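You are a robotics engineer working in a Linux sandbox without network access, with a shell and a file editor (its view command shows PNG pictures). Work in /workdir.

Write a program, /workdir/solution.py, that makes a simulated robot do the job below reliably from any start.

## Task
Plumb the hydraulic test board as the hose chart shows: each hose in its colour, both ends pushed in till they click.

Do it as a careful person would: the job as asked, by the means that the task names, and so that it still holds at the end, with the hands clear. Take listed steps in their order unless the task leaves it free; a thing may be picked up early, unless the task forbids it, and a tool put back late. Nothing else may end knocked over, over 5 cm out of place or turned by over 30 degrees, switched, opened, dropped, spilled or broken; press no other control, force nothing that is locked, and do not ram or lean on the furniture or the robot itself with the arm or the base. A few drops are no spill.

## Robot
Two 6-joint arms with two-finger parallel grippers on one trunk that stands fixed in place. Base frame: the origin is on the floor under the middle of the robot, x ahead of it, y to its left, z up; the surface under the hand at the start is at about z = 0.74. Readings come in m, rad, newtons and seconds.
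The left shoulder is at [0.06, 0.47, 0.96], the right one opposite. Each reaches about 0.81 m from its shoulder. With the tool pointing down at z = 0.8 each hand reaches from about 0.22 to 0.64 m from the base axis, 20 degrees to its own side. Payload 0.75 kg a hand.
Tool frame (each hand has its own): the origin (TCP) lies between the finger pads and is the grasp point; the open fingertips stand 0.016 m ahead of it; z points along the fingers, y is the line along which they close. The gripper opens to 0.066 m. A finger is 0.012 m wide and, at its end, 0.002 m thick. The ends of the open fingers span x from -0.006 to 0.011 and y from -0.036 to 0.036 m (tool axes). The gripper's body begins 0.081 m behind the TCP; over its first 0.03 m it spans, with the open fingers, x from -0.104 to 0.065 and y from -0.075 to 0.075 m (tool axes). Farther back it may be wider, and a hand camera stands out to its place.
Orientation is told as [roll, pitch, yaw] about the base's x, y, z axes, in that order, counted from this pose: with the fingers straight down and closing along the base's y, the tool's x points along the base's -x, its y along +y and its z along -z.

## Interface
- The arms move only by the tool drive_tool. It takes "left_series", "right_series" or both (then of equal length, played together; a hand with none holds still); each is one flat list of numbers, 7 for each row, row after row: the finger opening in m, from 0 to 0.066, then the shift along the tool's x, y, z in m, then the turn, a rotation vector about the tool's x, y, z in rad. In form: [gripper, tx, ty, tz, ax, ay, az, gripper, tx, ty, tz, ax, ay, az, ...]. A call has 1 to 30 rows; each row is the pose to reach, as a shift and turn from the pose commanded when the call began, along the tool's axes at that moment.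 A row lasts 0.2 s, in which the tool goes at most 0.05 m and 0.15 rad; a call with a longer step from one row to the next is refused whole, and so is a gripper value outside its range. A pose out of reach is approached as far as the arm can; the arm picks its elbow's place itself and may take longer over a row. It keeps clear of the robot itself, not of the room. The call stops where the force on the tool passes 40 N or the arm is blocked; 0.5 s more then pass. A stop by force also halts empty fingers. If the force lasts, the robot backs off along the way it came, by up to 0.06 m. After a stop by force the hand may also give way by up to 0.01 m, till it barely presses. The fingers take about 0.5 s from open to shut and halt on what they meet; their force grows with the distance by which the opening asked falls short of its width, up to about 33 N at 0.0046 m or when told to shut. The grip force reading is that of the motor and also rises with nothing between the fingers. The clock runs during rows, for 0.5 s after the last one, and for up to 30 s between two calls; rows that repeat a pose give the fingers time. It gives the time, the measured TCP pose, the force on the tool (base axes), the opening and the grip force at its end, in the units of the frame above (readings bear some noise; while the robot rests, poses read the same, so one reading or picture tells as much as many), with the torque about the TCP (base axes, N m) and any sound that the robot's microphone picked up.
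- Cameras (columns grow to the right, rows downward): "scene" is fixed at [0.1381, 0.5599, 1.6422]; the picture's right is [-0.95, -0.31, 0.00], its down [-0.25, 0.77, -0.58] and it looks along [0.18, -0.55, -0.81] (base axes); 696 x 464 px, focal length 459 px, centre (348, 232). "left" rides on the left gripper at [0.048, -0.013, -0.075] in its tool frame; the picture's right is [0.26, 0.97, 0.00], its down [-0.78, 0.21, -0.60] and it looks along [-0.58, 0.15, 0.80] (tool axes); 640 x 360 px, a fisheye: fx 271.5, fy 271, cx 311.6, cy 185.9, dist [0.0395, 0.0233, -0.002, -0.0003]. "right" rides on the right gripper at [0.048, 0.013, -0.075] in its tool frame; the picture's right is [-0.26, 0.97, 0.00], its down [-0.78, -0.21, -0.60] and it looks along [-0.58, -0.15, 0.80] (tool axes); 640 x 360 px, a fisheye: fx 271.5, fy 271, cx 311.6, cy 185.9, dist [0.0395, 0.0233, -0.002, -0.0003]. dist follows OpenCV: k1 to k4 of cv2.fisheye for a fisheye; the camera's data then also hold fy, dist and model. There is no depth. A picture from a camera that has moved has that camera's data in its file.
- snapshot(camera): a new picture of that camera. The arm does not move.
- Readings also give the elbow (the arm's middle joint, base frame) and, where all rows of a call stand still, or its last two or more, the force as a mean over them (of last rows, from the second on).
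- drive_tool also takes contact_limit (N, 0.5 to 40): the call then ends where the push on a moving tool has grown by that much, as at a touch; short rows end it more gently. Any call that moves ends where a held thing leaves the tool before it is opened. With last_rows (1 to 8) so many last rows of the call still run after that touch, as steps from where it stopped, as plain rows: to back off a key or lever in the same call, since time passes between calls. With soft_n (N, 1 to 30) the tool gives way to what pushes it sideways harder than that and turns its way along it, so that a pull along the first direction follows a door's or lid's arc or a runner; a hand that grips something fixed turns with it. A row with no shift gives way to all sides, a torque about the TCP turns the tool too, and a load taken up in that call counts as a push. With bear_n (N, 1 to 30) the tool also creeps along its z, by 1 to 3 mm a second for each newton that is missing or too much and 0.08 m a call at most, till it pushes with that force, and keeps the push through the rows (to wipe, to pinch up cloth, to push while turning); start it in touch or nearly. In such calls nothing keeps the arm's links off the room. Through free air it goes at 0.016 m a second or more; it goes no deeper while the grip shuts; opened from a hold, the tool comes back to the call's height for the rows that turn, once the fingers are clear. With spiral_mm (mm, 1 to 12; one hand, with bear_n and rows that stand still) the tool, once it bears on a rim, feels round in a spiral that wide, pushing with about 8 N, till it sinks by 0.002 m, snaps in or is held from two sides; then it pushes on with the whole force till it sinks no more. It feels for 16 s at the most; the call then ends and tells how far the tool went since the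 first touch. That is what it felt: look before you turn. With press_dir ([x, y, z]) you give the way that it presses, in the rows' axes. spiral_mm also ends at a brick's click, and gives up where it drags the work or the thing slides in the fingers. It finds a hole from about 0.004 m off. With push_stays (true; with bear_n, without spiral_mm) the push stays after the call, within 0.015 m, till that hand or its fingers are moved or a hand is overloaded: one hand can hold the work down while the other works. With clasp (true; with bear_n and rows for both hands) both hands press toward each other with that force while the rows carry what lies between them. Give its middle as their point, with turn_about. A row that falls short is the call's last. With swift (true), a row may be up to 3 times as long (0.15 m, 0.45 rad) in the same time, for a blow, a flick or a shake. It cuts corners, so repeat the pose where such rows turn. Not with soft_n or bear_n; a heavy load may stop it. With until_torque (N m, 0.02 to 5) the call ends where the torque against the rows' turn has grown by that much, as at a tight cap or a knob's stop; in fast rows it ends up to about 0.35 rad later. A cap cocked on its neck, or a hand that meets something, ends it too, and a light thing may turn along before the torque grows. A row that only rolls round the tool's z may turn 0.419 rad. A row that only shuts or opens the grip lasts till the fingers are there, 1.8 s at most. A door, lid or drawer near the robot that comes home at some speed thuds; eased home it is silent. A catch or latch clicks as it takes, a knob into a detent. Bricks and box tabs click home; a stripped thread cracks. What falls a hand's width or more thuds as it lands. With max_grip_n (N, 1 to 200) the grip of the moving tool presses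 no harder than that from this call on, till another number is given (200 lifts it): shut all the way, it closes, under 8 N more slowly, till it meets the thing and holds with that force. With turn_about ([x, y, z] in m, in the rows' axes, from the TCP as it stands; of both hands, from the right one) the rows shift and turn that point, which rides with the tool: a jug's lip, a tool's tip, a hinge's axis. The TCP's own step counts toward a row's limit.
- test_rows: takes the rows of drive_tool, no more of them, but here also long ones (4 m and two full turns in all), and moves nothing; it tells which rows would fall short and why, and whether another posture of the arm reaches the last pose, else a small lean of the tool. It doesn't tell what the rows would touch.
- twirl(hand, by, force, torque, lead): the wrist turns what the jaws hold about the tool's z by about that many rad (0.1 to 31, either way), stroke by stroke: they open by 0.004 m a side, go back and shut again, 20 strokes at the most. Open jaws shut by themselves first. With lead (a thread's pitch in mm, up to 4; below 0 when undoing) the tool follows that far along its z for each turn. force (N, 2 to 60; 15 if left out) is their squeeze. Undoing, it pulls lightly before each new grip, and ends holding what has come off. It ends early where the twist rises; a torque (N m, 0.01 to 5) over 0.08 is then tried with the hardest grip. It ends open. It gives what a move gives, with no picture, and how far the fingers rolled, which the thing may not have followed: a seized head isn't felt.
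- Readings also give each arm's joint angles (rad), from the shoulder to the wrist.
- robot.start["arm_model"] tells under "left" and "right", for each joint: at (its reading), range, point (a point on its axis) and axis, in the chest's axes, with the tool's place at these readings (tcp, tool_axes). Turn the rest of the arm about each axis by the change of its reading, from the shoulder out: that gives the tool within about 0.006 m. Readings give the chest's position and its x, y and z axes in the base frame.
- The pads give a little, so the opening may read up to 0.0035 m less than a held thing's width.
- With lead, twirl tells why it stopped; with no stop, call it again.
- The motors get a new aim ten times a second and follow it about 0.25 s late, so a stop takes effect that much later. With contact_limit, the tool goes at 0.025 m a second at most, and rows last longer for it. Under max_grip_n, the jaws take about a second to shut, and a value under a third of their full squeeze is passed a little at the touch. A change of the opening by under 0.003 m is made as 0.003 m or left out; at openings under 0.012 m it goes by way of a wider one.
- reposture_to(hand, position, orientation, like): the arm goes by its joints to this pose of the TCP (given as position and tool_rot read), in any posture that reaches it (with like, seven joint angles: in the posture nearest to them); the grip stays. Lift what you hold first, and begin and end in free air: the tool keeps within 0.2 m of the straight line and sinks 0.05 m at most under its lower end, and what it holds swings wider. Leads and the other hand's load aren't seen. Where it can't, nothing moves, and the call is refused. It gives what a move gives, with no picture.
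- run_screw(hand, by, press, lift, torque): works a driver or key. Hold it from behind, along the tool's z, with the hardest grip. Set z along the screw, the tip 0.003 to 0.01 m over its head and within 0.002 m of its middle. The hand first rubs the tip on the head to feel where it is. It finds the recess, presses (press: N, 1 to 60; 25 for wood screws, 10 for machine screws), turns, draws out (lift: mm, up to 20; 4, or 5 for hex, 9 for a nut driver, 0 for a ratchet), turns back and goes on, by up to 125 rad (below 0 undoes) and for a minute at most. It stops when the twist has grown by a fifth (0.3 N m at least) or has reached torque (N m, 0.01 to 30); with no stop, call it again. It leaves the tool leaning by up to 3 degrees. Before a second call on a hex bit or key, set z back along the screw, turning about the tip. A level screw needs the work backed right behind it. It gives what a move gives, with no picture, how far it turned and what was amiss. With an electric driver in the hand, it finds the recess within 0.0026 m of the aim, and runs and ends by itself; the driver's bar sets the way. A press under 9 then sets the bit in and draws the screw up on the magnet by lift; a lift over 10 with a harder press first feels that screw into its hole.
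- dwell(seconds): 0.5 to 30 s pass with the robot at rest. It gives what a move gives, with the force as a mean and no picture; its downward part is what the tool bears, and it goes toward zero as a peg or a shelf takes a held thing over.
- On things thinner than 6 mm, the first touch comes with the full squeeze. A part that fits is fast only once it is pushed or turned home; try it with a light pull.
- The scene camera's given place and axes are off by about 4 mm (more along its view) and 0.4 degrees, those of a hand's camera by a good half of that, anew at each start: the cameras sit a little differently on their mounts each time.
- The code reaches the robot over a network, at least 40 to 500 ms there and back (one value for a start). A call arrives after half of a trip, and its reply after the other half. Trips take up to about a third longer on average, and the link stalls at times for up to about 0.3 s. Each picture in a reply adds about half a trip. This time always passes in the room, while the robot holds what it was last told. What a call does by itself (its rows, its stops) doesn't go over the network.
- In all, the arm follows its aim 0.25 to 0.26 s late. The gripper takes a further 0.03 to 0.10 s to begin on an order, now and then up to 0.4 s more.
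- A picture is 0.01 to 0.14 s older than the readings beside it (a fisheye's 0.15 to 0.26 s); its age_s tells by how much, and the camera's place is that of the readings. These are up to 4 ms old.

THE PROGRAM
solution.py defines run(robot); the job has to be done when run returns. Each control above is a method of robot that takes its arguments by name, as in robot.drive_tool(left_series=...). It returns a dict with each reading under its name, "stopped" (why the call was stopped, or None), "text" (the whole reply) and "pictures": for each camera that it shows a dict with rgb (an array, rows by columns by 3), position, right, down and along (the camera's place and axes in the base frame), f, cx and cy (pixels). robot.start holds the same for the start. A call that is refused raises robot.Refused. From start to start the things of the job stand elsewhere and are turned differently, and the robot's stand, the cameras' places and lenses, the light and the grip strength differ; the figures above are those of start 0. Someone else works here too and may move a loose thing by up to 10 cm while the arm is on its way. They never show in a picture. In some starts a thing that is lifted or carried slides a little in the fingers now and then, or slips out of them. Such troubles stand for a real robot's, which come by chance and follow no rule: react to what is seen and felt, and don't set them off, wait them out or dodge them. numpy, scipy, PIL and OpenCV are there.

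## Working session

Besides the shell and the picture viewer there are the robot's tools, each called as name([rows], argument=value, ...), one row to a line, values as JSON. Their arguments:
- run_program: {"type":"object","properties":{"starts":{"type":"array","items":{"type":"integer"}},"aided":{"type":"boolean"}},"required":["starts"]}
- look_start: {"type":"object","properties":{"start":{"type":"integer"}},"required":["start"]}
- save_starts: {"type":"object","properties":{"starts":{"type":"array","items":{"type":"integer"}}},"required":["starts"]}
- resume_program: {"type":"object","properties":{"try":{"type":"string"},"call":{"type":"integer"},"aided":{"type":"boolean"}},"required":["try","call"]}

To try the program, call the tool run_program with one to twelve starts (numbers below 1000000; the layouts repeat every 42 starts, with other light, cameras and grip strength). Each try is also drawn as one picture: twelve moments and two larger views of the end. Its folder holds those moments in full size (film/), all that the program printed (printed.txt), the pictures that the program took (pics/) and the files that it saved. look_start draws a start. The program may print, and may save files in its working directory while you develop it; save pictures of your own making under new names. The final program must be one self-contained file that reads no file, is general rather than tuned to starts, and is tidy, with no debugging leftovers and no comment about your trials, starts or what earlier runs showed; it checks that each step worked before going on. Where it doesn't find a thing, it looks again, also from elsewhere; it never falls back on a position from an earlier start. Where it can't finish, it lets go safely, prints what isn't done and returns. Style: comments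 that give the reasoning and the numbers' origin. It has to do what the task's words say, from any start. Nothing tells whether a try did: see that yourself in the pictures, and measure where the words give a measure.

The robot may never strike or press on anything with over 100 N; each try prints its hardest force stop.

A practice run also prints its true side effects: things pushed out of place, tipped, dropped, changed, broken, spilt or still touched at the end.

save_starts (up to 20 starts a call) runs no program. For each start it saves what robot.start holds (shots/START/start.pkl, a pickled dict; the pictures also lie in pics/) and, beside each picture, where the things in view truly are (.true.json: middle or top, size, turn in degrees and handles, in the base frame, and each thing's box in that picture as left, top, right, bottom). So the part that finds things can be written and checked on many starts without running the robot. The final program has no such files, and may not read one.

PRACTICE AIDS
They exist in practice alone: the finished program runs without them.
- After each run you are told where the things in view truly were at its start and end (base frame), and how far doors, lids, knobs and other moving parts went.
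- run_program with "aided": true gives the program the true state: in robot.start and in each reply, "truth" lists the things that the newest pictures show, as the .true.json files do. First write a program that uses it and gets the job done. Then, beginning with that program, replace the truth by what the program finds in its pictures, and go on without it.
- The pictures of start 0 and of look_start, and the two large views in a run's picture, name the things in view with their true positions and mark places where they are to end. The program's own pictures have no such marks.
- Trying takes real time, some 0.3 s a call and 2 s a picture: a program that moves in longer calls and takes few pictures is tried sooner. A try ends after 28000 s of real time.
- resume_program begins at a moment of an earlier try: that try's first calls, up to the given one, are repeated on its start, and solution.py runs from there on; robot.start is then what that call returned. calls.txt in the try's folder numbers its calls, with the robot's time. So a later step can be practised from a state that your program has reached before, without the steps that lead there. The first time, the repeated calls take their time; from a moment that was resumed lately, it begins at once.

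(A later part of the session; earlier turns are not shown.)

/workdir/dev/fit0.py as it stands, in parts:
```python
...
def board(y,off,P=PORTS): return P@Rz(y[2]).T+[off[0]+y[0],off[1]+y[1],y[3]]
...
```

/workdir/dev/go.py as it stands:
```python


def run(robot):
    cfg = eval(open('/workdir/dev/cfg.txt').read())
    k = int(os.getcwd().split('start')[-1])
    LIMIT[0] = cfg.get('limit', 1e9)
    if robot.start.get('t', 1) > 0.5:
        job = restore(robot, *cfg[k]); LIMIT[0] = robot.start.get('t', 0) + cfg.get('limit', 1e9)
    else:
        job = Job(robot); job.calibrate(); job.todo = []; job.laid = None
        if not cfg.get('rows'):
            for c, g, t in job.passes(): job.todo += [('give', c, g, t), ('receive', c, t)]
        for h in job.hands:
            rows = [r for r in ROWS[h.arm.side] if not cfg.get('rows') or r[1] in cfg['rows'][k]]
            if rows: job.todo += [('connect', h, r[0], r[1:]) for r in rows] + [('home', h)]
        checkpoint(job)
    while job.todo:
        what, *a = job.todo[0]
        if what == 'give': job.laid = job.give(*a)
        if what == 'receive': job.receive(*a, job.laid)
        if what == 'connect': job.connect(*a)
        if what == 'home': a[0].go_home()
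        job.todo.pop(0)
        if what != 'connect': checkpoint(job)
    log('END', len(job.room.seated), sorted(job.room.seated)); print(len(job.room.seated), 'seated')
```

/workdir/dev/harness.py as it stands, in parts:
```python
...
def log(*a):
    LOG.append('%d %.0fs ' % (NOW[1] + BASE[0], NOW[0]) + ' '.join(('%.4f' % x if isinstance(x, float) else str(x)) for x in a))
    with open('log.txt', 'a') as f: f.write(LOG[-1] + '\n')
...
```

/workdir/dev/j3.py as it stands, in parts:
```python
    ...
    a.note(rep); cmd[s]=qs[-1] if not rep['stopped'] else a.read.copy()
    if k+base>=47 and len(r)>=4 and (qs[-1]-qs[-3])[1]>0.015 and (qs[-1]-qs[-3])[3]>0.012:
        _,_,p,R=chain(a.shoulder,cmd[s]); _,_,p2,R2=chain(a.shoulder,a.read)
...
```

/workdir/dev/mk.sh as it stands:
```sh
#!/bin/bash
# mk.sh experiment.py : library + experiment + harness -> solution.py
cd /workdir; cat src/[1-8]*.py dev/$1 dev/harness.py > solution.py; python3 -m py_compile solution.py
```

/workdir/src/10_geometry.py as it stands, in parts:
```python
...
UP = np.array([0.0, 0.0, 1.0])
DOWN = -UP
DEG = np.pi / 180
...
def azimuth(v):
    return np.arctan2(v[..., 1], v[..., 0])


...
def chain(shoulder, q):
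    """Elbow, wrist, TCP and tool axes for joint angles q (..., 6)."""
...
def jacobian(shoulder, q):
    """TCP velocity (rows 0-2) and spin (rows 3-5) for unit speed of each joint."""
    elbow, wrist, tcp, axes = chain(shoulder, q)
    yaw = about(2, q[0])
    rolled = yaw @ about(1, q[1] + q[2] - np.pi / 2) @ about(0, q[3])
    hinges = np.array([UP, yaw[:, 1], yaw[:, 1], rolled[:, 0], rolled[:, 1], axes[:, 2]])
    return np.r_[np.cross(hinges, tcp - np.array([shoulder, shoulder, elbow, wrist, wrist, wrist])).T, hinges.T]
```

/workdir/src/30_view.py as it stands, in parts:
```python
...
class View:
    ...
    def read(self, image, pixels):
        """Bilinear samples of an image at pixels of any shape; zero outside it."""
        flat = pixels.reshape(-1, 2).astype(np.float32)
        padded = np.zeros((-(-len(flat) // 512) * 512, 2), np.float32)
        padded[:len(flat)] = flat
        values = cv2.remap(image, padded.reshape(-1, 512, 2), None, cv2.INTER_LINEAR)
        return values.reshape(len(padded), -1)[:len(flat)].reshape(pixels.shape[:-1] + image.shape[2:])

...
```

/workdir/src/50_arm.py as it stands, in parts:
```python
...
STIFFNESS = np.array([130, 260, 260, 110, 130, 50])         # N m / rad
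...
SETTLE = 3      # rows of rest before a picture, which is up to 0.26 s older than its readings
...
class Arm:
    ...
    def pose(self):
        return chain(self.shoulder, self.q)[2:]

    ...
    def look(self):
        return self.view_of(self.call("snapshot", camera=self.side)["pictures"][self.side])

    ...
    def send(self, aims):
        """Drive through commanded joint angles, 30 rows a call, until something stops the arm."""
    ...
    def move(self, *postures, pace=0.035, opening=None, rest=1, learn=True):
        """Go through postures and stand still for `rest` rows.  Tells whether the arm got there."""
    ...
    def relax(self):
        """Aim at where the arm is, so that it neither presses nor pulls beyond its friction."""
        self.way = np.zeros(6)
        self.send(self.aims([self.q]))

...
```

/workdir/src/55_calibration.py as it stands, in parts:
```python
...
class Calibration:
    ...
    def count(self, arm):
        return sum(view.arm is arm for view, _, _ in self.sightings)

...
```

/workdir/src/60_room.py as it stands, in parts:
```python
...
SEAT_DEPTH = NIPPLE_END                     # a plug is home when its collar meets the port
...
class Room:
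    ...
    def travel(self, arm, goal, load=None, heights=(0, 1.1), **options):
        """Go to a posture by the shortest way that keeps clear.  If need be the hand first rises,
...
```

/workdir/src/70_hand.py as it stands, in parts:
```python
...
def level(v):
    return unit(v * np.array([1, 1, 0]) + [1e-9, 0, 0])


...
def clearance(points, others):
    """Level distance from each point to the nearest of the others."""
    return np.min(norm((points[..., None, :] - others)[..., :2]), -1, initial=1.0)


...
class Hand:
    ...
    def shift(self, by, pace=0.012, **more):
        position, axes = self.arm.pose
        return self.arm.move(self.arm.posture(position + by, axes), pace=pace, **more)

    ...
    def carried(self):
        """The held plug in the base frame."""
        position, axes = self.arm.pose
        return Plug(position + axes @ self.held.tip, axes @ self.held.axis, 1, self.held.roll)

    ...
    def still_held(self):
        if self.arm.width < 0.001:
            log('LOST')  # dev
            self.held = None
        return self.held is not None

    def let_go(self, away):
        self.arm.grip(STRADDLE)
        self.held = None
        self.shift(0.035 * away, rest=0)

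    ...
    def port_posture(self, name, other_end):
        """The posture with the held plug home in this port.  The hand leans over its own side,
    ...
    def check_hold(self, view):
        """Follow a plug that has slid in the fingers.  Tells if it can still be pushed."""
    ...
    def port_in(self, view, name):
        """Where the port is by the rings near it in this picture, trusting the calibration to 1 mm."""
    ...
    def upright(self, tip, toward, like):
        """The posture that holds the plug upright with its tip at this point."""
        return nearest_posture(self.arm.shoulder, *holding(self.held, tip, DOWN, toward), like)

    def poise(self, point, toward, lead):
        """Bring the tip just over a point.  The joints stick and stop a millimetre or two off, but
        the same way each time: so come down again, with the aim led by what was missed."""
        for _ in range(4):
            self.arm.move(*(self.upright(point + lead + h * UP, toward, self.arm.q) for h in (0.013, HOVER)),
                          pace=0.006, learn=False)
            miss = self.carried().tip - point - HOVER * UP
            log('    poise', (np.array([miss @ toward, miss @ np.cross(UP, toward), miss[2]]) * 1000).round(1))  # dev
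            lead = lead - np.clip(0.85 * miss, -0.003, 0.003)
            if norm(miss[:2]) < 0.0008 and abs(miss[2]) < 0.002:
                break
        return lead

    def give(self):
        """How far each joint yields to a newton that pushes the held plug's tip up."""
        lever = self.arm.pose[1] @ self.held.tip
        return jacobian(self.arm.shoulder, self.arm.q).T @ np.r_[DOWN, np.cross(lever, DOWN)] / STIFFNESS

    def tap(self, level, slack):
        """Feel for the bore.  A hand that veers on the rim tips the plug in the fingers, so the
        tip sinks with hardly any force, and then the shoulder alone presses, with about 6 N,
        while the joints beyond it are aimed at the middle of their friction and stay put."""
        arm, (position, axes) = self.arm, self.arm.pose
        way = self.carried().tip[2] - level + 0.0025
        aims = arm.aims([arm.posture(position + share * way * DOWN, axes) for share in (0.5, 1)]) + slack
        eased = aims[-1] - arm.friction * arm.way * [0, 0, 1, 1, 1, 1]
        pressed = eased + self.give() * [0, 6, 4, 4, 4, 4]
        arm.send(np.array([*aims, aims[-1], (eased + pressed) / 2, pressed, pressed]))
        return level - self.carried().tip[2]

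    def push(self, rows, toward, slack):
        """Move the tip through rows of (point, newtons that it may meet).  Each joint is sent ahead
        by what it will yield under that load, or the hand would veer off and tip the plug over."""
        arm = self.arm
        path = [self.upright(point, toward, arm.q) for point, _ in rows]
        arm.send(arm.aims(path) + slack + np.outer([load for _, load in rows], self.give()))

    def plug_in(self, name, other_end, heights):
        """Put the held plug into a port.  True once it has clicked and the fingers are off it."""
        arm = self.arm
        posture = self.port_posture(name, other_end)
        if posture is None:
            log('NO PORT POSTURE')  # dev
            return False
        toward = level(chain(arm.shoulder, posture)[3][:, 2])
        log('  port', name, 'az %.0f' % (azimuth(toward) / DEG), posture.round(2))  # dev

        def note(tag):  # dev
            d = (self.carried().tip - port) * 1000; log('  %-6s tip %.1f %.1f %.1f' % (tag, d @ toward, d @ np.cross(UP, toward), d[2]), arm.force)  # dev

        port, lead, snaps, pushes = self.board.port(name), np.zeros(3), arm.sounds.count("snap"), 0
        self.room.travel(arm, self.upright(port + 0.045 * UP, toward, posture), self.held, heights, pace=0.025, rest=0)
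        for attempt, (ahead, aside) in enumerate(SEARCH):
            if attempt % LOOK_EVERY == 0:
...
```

```bash
cd /workdir; sed -i 's/(qs\[-1\]-qs\[-3\])\[1\]>0.015 and (qs\[-1\]-qs\[-3\])\[3\]>0.012/(qs[-1]-qs[-4])[1]>0.02 and (qs[-1]-qs[-4])[3]>0.02/' dev/j3.py; python3 dev/j3.py 031_start3 030_start3 | cut -c1-140
```

```text
51 1.3877 [-1.2 10.3  7.6 -4.4  5.6 -4.7] [-1.3  4.4 -8.7] [14.5  7.1  8.7] 0.70
131 1.3904 [  1.    9.5  11.7 -12.3   7.    7.7] [ -0.7   6.9 -10.2] [25.8  9.1  9.7] 242.90
73 1.3913 [ -3.6   7.9   9.2 -12.5   6.2  10.4] [-3.   4.5 -8.5] [23.5  7.9  3. ] 0.80
61 1.3927 [ -2.4   6.8   9.4 -18.2   2.4  16.5] [-3.   4.6 -8.7] [24.5 11.9  1.4] 130.80
64 1.3931 [  2.1   7.5  10.4 -15.   -0.2  13.3] [-0.9  5.7 -9.3] [23.5 12.5  3.8] 0.80
120 1.3934 [ 1.9  5.2 16.5 -4.1  1.4 -1.3] [-0.8  6.6 -8.9] [19.3  9.1  6.3] 0.80
85 1.3935 [ -3.6   7.9  11.9 -11.1   3.2   3.5] [-3.5  4.7 -9.5] [20.  11.4  3.8] 0.80
84 1.3947 [-2.4  4.7 20.6  1.5  1.3 -6.3] [-3.2  6.  -9.4] [20.1  7.9  1.3] 0.80
63 1.3951 [-1.3 10.1 13.2 -0.6  5.7 -0.5] [ -1.8   5.8 -10. ] [23.8  4.5  3.7] 0.80
75 1.3954 [  2.6   5.9  14.1 -10.1  -0.6   4.7] [-0.7  6.3 -9.2] [20.  12.4  5.9] 0.70
107 1.3976 [-3.7  7.6 11.2 -6.   6.3  0.5] [-2.9  4.6 -8.4] [19.1  6.4  4.6] 0.70
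86 1.3980 [-2.8  6.1 15.5 -9.4  1.6  5.8] [-3.5  5.4 -9.5] [23.2 10.9  1. ] 0.80
56 1.3982 [ 2.6  9.2 11.1 -9.6 -0.   3.6] [ -0.5   5.9 -10. ] [19.9 12.   6.7] 0.80
50 1.3983 [-0.8  5.9  3.7 -9.6  0.9  5.9] [-1.4  2.5 -5.5] [11.7  7.6  2.7] 0.80
53 1.3986 [ 2.1  6.1 15.2 -8.3  0.5  2.8] [-0.9  6.6 -9.4] [20.7 11.4  6.2] 0.80
74 1.3987 [ -0.3  10.4   6.3 -19.5   4.1  14.3] [-1.7  5.1 -9.8] [23.5 12.8  7. ] 0.80
109 1.3995 [ 2.6  6.1 12.1 -7.4  0.7  1.7] [-0.3  5.8 -8.3] [17.3 10.   6.9] 0.80
62 1.4000 [ -2.4   8.8  10.9 -14.1   6.1   7.9] [-2.6  5.6 -9.8] [23.7 10.5  6.7] 0.80
96 1.4005 [  3.1   7.7   9.6 -15.9  -0.6  10.8] [-0.4  5.8 -9.3] [20.8 13.8  6.6] 0.80
106 1.4005 [-2.   9.1 13.7 -9.7  3.3 -1.7] [ -2.7   5.9 -10.5] [19.4 12.4  7.8] 0.80
47 1.4009 [ -1.6   6.1  11.9 -15.8   1.2  11. ] [-2.8  5.2 -9. ] [22.3 12.9  3.1] 108.70
69 1.4013 [ 1.3  4.8 16.   0.4  1.8 -2.3] [-0.8  6.  -8. ] [18.8  5.7  3.8] 0.70
52 1.4014 [ 1.   4.5 17.5  2.2  3.5 -7.1] [-0.8  6.4 -8. ] [17.3  5.3  6.3] 0.80
95 1.4042 [ 2.1  7.1 16.  -4.7  3.8 -4.9] [-0.5  7.2 -9.6] [18.6  9.7 10.8] 185.30
108 1.4045 [ -1.1   4.9  14.7 -14.7   1.5   9.6] [-2.6  6.  -9.1] [23.1 12.9  4. ] 0.80
67 1.4046 [ 3.7  3.4 15.9 -3.8  0.2  2.2] [ 0.1  6.6 -7.6] [19.3  7.8  5. ] 0.80
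134 1.4047 [ -3.    5.   16.5 -11.5   0.7   5.7] [-3.7  5.6 -9.4] [22.4 12.7  1.6] 0.80
80 1.4054 [ 0.4  9.4 11.  -9.5  1.4  3.6] [ -1.4   5.5 -10. ] [20.7 11.   5.5] 161.70
97 1.4060 [ 1.8  6.7 13.5 -1.8 -0.7 -3.3] [-0.7  5.4 -8.6] [16.1  8.8  4.4] 0.80
68 1.4063 [  2.3   5.1  13.9 -17.1   2.3  13.8] [-0.8  7.1 -9. ] [25.5 12.6  7.1] 0.80
70 1.4066 [ 0.9  2.9 20.7 -3.1  2.3  4.1] [-1.4  7.4 -8.7] [25.7  6.7  2.2] 0.80
135 1.4089 [-1.1  7.5 14.9 -0.2 -3.  -3.1] [-2.6  4.6 -9.5] [17.9  9.5 -1.5] 0.80
81 1.4091 [-0.4  9.5 14.  -1.3  4.  -4.8] [ -1.5   6.  -10. ] [19.9  7.1  6.3] 0.80
145 1.4096 [  0.1   5.7  10.8 -17.6   4.9   6.9] [-1.4  6.  -8.3] [18.6 12.9 11.2] 264.90
140 1.4098 [  1.2   6.5  15.  -10.3   2.3   8.9] [-1.2  6.8 -9.6] [25.7  9.9  4.5] 0.70
89 1.4107 [  2.3   6.5  11.5 -13.5   2.3   6.5] [-0.5  6.3 -8.7] [19.8 11.8  9.1] 0.80
101 1.4108 [-1.5  4.5 13.9 -4.4  0.6 -1.1] [-2.4  4.7 -7.7] [15.9  8.9  2.4] 0.80
90 1.4122 [ 2.7  9.9 10.1 -9.4 -0.1  7.6] [ -0.4   5.7 -10. ] [22.7 10.4  4.3] 0.70
136 1.4131 [ 1.5  6.4 15.1  0.6 -2.5 -8.2] [-1.2  5.3 -8.9] [13.6 10.   4. ] 0.70
117 1.4142 [ 1.9  9.2 13.1 -9.6 -1.   4.6] [ -1.2   6.2 -10.7] [22.2 12.9  4.7] 0.80
100 1.4145 [-4.3 10.2 12.  -6.2  4.4 -0.4] [ -3.5   4.8 -10.2] [20.9  8.8  3.3] 0.80
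139 1.4152 [  2.3   5.6  14.7 -11.4   0.3   9.5] [-0.9  6.6 -9.2] [23.9 11.3  4.5] 0.80
146 1.4160 [  0.9   8.7   9.  -16.8  -0.1   9. ] [-1.5  5.3 -9.7] [19.9 14.8  6.5] 0.80
115 1.4167 [ 0.4  6.  18.   1.1 -5.6 -6.7] [-2.4  5.3 -9.7] [16.1 11.8 -0.7] 0.70
102 1.4171 [ 2.2  6.3 12.  -1.6 -1.4  2.5] [-0.5  4.9 -7.9] [18.4  6.8  0.8] 0.70
147 1.4171 [-0.6  8.9 12.7 -7.   4.   4.8] [-1.7  5.9 -9.8] [24.   7.8  4.2] 0.70
116 1.4178 [ 2.4 10.1 11.7 -9.4  0.6  6.7] [ -0.7   6.3 -10.6] [23.9 11.1  5.1] 0.80
103 1.4187 [ 3.3 10.   9.5 -7.9  3.2  7.6] [ 0.4  6.2 -9.5] [23.6  7.5  6.5] 0.80
114 1.4214 [ 0.4  5.4 18.9 -3.3 -3.7 -1.4] [-2.4  6.1 -9.9] [20.1 12.3  0.6] 215.60
123 1.4220 [ -3.7   5.6  15.9 -12.7   1.    5.4] [-4.1  5.4 -9.6] [21.9 13.5  2.2] 0.80
124 1.4222 [-6.   6.2 12.7 -9.6  3.3  5.1] [-4.7  4.  -8.6] [20.8  9.4 -0.3] 0.80
126 1.4285 [ 2.8  6.  15.2 -8.6 -1.3  3. ] [-0.8  6.6 -9.4] [20.  12.5  5.8] 0.80
125 1.4295 [-2.2  6.3 16.1  4.2 -0.  -8.4] [-2.8  4.7 -8.6] [15.9  6.6 -0.1] 0.70
[2.3484 1.9398 3.2973 5.875  2.629  6.0943] [2.3434 2.0195 3.1665 5.9637 2.4588 6.1665] [1.175  0.9004 0.8984] [3.1871 2.4874 2.8212]
[[ 1.    0.51  0.1  -0.06 -0.09  0.57]
 [ 0.51  1.   -0.42  0.47  0.13  0.46]
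 [ 0.1  -0.42  1.   -0.53 -0.38 -0.13]
 [-0.06  0.47 -0.53  1.    0.23  0.06]
 [-0.09  0.13 -0.38  0.23  1.    0.16]
 [ 0.57  0.46 -0.13  0.06  0.16  1.  ]]
[[ 1.   -0.06  0.03  0.03 -0.39  0.06]
 [-0.06  1.   -0.61 -0.2   0.35  0.13]
 [ 0.03 -0.61  1.    0.56 -0.34 -0.51]
 [ 0.03 -0.2   0.56  1.   -0.25 -0.91]
 [-0.39  0.35 -0.34 -0.25  1.    0.19]
 [ 0.06  0.13 -0.51 -0.91  0.19  1.  ]]
```

```bash
cd /workdir; python3 - <<'E'
s=open('src/70_hand.py').read()
a=s.index("    def poise(self, point, toward, lead):")
s=s[:a]+'''    def give(self):
        """How far each joint yields to a newton that pushes the held plug's tip up."""
        lever = self.arm.pose[1] @ self.held.tip
        return jacobian(self.arm.shoulder, self.arm.q).T @ np.r_[DOWN, np.cross(lever, DOWN)] / STIFFNESS

    def tap(self, point, toward):
        """Feel for the bore at this point.  A hand that veers on the rim under load tips the plug
        in the fingers.  So the tip comes down with hardly any force, and then the shoulder alone
        presses, with 10 N, while the joints beyond are aimed at the middle of their friction."""
        arm = self.arm
        lifted = self.carried().tip * [1, 1, 0] + (point[2] + 0.008) * UP
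        tips = [lifted] * int(lifted[2] > self.carried().tip[2]) + [
            point + h * UP for h in (0.012, 0.012, 0.007, 0.003, 0, -0.002, -0.002)]
        aims = arm.aims([self.upright(tip, toward, arm.q) for tip in tips])
        eased = aims[-1] - arm.friction * arm.way * [0, 0, 1, 1, 1, 1]
        arm.send(np.r_[aims, [eased + self.give() * [0, load, *[0.8 * load] * 4] for load in (3, 6, 10, 10)]])
        return self.carried().tip

    def push(self, rows, toward):
        """Move the tip through rows of (point, newtons that it may meet).  Each joint is sent ahead
        by what it will yield under that load, or the hand would veer off and tip the plug over."""
        arm = self.arm
        path = [self.upright(point, toward, arm.q) for point, _ in rows]
        arm.send(arm.aims(path) + np.outer([load for _, load in rows], self.give()))

    def push_home(self, port, toward):
        """From the mouth of the bore.  A plug that is askew jams, so then the hand rocks it."""
        tip, snaps = self.carried().tip, self.arm.sounds.count("snap")
        home = np.r_[tip[:2], port[2] - SEAT_DEPTH]
        self.push([(tip + share * (home - tip), load) for share, load in ((0.3, 12), (0.7, 17), (1, 22), (1, 22))], toward)
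        self.note('push', port, toward)  # dev
        for way in (toward, np.cross(UP, toward)):
            if self.arm.sounds.count("snap") == snaps:
                self.push([(home + mm / 1000 * way, 22) for mm in (-1.5, -3, -3, -1.5, 0, 1.5, 3, 3, 1.5, 0)], toward)
                self.note('rock', port, toward)  # dev

    def note(self, tag, port, toward):  # dev
        d = (self.carried().tip - port) * 1000; log('  %-6s tip %.1f %.1f %.1f' % (tag, d @ toward, d @ np.cross(UP, toward), d[2]), self.arm.force)  # dev

    def plug_in(self, name, other_end, heights):
        """Put the held plug into a port.  True once it has clicked and the fingers are off it."""
        arm = self.arm
        posture = self.port_posture(name, other_end)
        if posture is None:
            log('NO PORT POSTURE')  # dev
            return False
        toward = level(chain(arm.shoulder, posture)[3][:, 2])
        log('  port', name, 'az %.0f' % (azimuth(toward) / DEG), posture.round(2))  # dev
        port, snaps = self.board.port(name), arm.sounds.count("snap")
        self.room.travel(arm, self.upright(port + 0.045 * UP, toward, posture), self.held, heights, pace=0.025, rest=0)
        for _ in range(3):
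            arm.move(self.upright(port + 0.02 * UP, toward, posture), pace=0.012, rest=SETTLE)
            view = arm.look()
            if not (self.still_held() and self.check_hold(view)):
                break
            port = self.port_in(view, name)
            found = self.find_bore(port, toward)
            if found and arm.sounds.count("snap") == snaps:
                self.push_home(port, toward)
            if arm.sounds.count("snap") > snaps:
                arm.relax()
                self.room.seated[name] = self.colour
                self.let_go(-arm.pose[1][:, 2])
                return True
            self.shift(0.015 * UP, pace=0.005, rest=0, learn=False)
            if not found:
                break
        return False

    def find_bore(self, port, toward):
        """Tap round the port till the tip sinks in.  Each tap lands about 1 mm off its aim, so it
        is the landings that count as tried."""
        points = port + np.array(SEARCH) / 1000 @ [toward, np.cross(UP, toward)]
        landings, lead = np.zeros((0, 3)), np.zeros(3)
        for _ in range(14):
            untried = points[clearance(points, landings) > 0.0013]
            if not len(untried):
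                break
            tip = self.tap(untried[0] + lead, toward)
            self.note('tap', port, toward)  # dev
            # The tip sinks by about 3 mm before it meets the catch.
            rim = max(port[2], np.median(landings[:, 2])) if len(landings) else port[2]
            if tip[2] < rim - PUSH_FROM:
                return True
            landings = np.r_[landings, [tip]]
            lead += 0.3 * (untried[0] - tip) * [1, 1, 0]
        return False


PUSH_FROM = 0.0016
# Where to try for the bore, along and across the fingers (mm).  Its funnel is good for 2 mm, and
# the plug's place in the fingers is least sure along the camera's line of sight.
SEARCH = [(0, 0), (2.3, 0), (-2.3, 0), (0, 2.3), (0, -2.3), (4.6, 0), (-4.6, 0),
          (2.6, 2.4), (-2.6, -2.4), (2.6, -2.4), (-2.6, 2.4), (6.9, 0), (-6.9, 0)]
'''
open('src/70_hand.py','w').write(s)
E
cat > dev/x9.py <<'E'

_plug_in = Hand.plug_in
def plug_in(self, name, other_end, heights):
    arm = self.arm; rng = np.random.default_rng(1)
    posture = self.port_posture(name, other_end)
    toward = level(chain(arm.shoulder, posture)[3][:, 2]); side = np.cross(UP, toward)
    log('  port', name, 'az %.0f' % (azimuth(toward) / DEG), posture.round(2))
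    port = self.board.port(name)
    self.room.travel(arm, self.upright(port + 0.045 * UP, toward, posture), self.held, heights, pace=0.025, rest=0)
    for a, b in [(0, 0), (1.8, 0), (0, 0), (-1.8, 0), (-1.8, 0), (0, 1.8), (0, -1.8)]:
        arm.move(self.upright(port + 0.02 * UP, toward, posture), pace=0.012, rest=SETTLE)
        view = arm.look(); self.check_hold(view); port = self.port_in(view, name)
        tip = self.tap(port + (a * toward + b * side) / 1000, toward); self.note('tap %.1f %.1f' % (a, b), port, toward)
        if tip[2] < port[2] - 0.0008:
            self.push_home(port, toward)
            self.shift(0.022 * UP, pace=0.005, rest=0, learn=False)
    return _plug_in(self, name, other_end, heights)
Hand.plug_in = plug_in
E
cat dev/go.py >> dev/x9.py; echo "{'limit':270,'rows':{1:'3',2:'4'}}" > dev/cfg.txt; bash dev/mk.sh x9.py
```

```text
(no output)
```

run_program(starts=[1,2], aided=true)

```text
start 1: the program ran to its end; ended at 383 s after 176 calls; force stops 39, the hardest at 40 N; side effects: none; picture: runs/032_start1/film.png
truly, at the start (base frame, m): red hose middle [0.528, 0.202, 0.743]; red hose end middle [0.382, 0.191, 0.746], turned -85.0 degrees; red hose end middle [0.673, 0.217, 0.746], turned -85.0 degrees; blue hose middle [0.58, -0.351, 0.743]; blue hose end middle [0.434, -0.337, 0.746], turned -95.0 degrees; blue hose end middle [0.726, -0.361, 0.746], turned -95.0 degrees; yellow hose middle [0.436, 0.225, 0.743]; yellow hose end middle [0.29, 0.224, 0.746], turned -90.0 degrees; yellow hose end middle [0.583, 0.222, 0.746], turned -90.0 degrees; yellow hose middle [0.492, -0.367, 0.743]; yellow hose end middle [0.346, -0.37, 0.746], turned -89.0 degrees; yellow hose end middle [0.639, -0.367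, 0.746], turned -89.0 degrees; green hose middle [0.531, 0.265, 0.743]; green hose end middle [0.385, 0.253, 0.746], turned -85.0 degrees; green hose end middle [0.677, 0.279, 0.746], turned -85.0 degrees; green hose middle [0.448, -0.246, 0.743]
truly, at the end (base frame, m): red hose middle [0.528, 0.191, 0.744]; red hose end middle [0.383, 0.167, 0.746], turned -168.0 degrees; red hose end middle [0.673, 0.211, 0.746], turned -84.0 degrees; blue hose middle [0.58, -0.351, 0.743]; blue hose end middle [0.434, -0.337, 0.746], turned -95.0 degrees; blue hose end middle [0.726, -0.361, 0.746], turned -95.0 degrees; yellow hose middle [0.436, 0.213, 0.743]; yellow hose end middle [0.291, 0.224, 0.746], turned -101.0 degrees; yellow hose end middle [0.582, 0.222, 0.746], turned -83.0 degrees; yellow hose middle [0.492, -0.367, 0.743]; yellow hose end middle [0.346, -0.37, 0.746], turned -89.0 degrees; yellow hose end middle [0.639, -0.367, 0.746], turned -89.0 degrees; green hose middle [0.4, 0.036, 0.804]; green hose end middle [0.35, -0.055, 0.791], turned -66.0 degrees; green hose middle [0.448, -0.246, 0.743]; green hose end middle [0.302, -0.236, 0.746], turned -93.0 degrees

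start 2: the program ran to its end; ended at 336 s after 160 calls; force stops 8, the hardest at 48 N; side effects: none; picture: runs/032_start2/film.png
truly, at the start (base frame, m): red hose middle [0.492, 0.198, 0.743]; red hose end middle [0.346, 0.195, 0.746], turned -88.0 degrees; red hose end middle [0.638, 0.204, 0.746], turned -88.0 degrees; blue hose middle [0.512, -0.333, 0.744]; blue hose end middle [0.367, -0.314, 0.746], turned -95.0 degrees; blue hose end middle [0.657, -0.345, 0.746], turned -94.0 degrees; yellow hose middle [0.413, 0.21, 0.743]; yellow hose end middle [0.266, 0.207, 0.746], turned -90.0 degrees; yellow hose end middle [0.559, 0.21, 0.746], turned -90.0 degrees; yellow hose middle [0.471, -0.321, 0.743]; yellow hose end middle [0.332, -0.366, 0.746], turned -74.0 degrees; yellow hose end middle [0.611, -0.279, 0.746], turned -73.0 degrees; green hose middle [0.474, 0.256, 0.743]; green hose end middle [0.328, 0.264, 0.746], turned -93.0 degrees; green hose end middle [0.62, 0.25, 0.746], turned -93.0 degrees; green hose middle [0.404, -0.248, 0.743]
truly, at the end (base frame, m): red hose middle [0.492, 0.198, 0.743]; red hose end middle [0.346, 0.195, 0.746], turned -88.0 degrees; red hose end middle [0.638, 0.204, 0.746], turned -88.0 degrees; blue hose middle [0.512, -0.333, 0.744]; blue hose end middle [0.367, -0.314, 0.746], turned -95.0 degrees; blue hose end middle [0.657, -0.345, 0.746], turned -94.0 degrees; yellow hose middle [0.413, 0.21, 0.743]; yellow hose end middle [0.266, 0.207, 0.746], turned -90.0 degrees; yellow hose end middle [0.559, 0.21, 0.746], turned -90.0 degrees; yellow hose middle [0.471, -0.321, 0.743]; yellow hose end middle [0.332, -0.366, 0.746], turned -74.0 degrees; yellow hose end middle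 [0.611, -0.279, 0.746], turned -73.0 degrees; green hose middle [0.474, 0.256, 0.743]; green hose end middle [0.328, 0.264, 0.746], turned -93.0 degrees; green hose end middle [0.62, 0.25, 0.746], turned -93.0 degrees; green hose middle [0.345, -0.136, 0.786]
```

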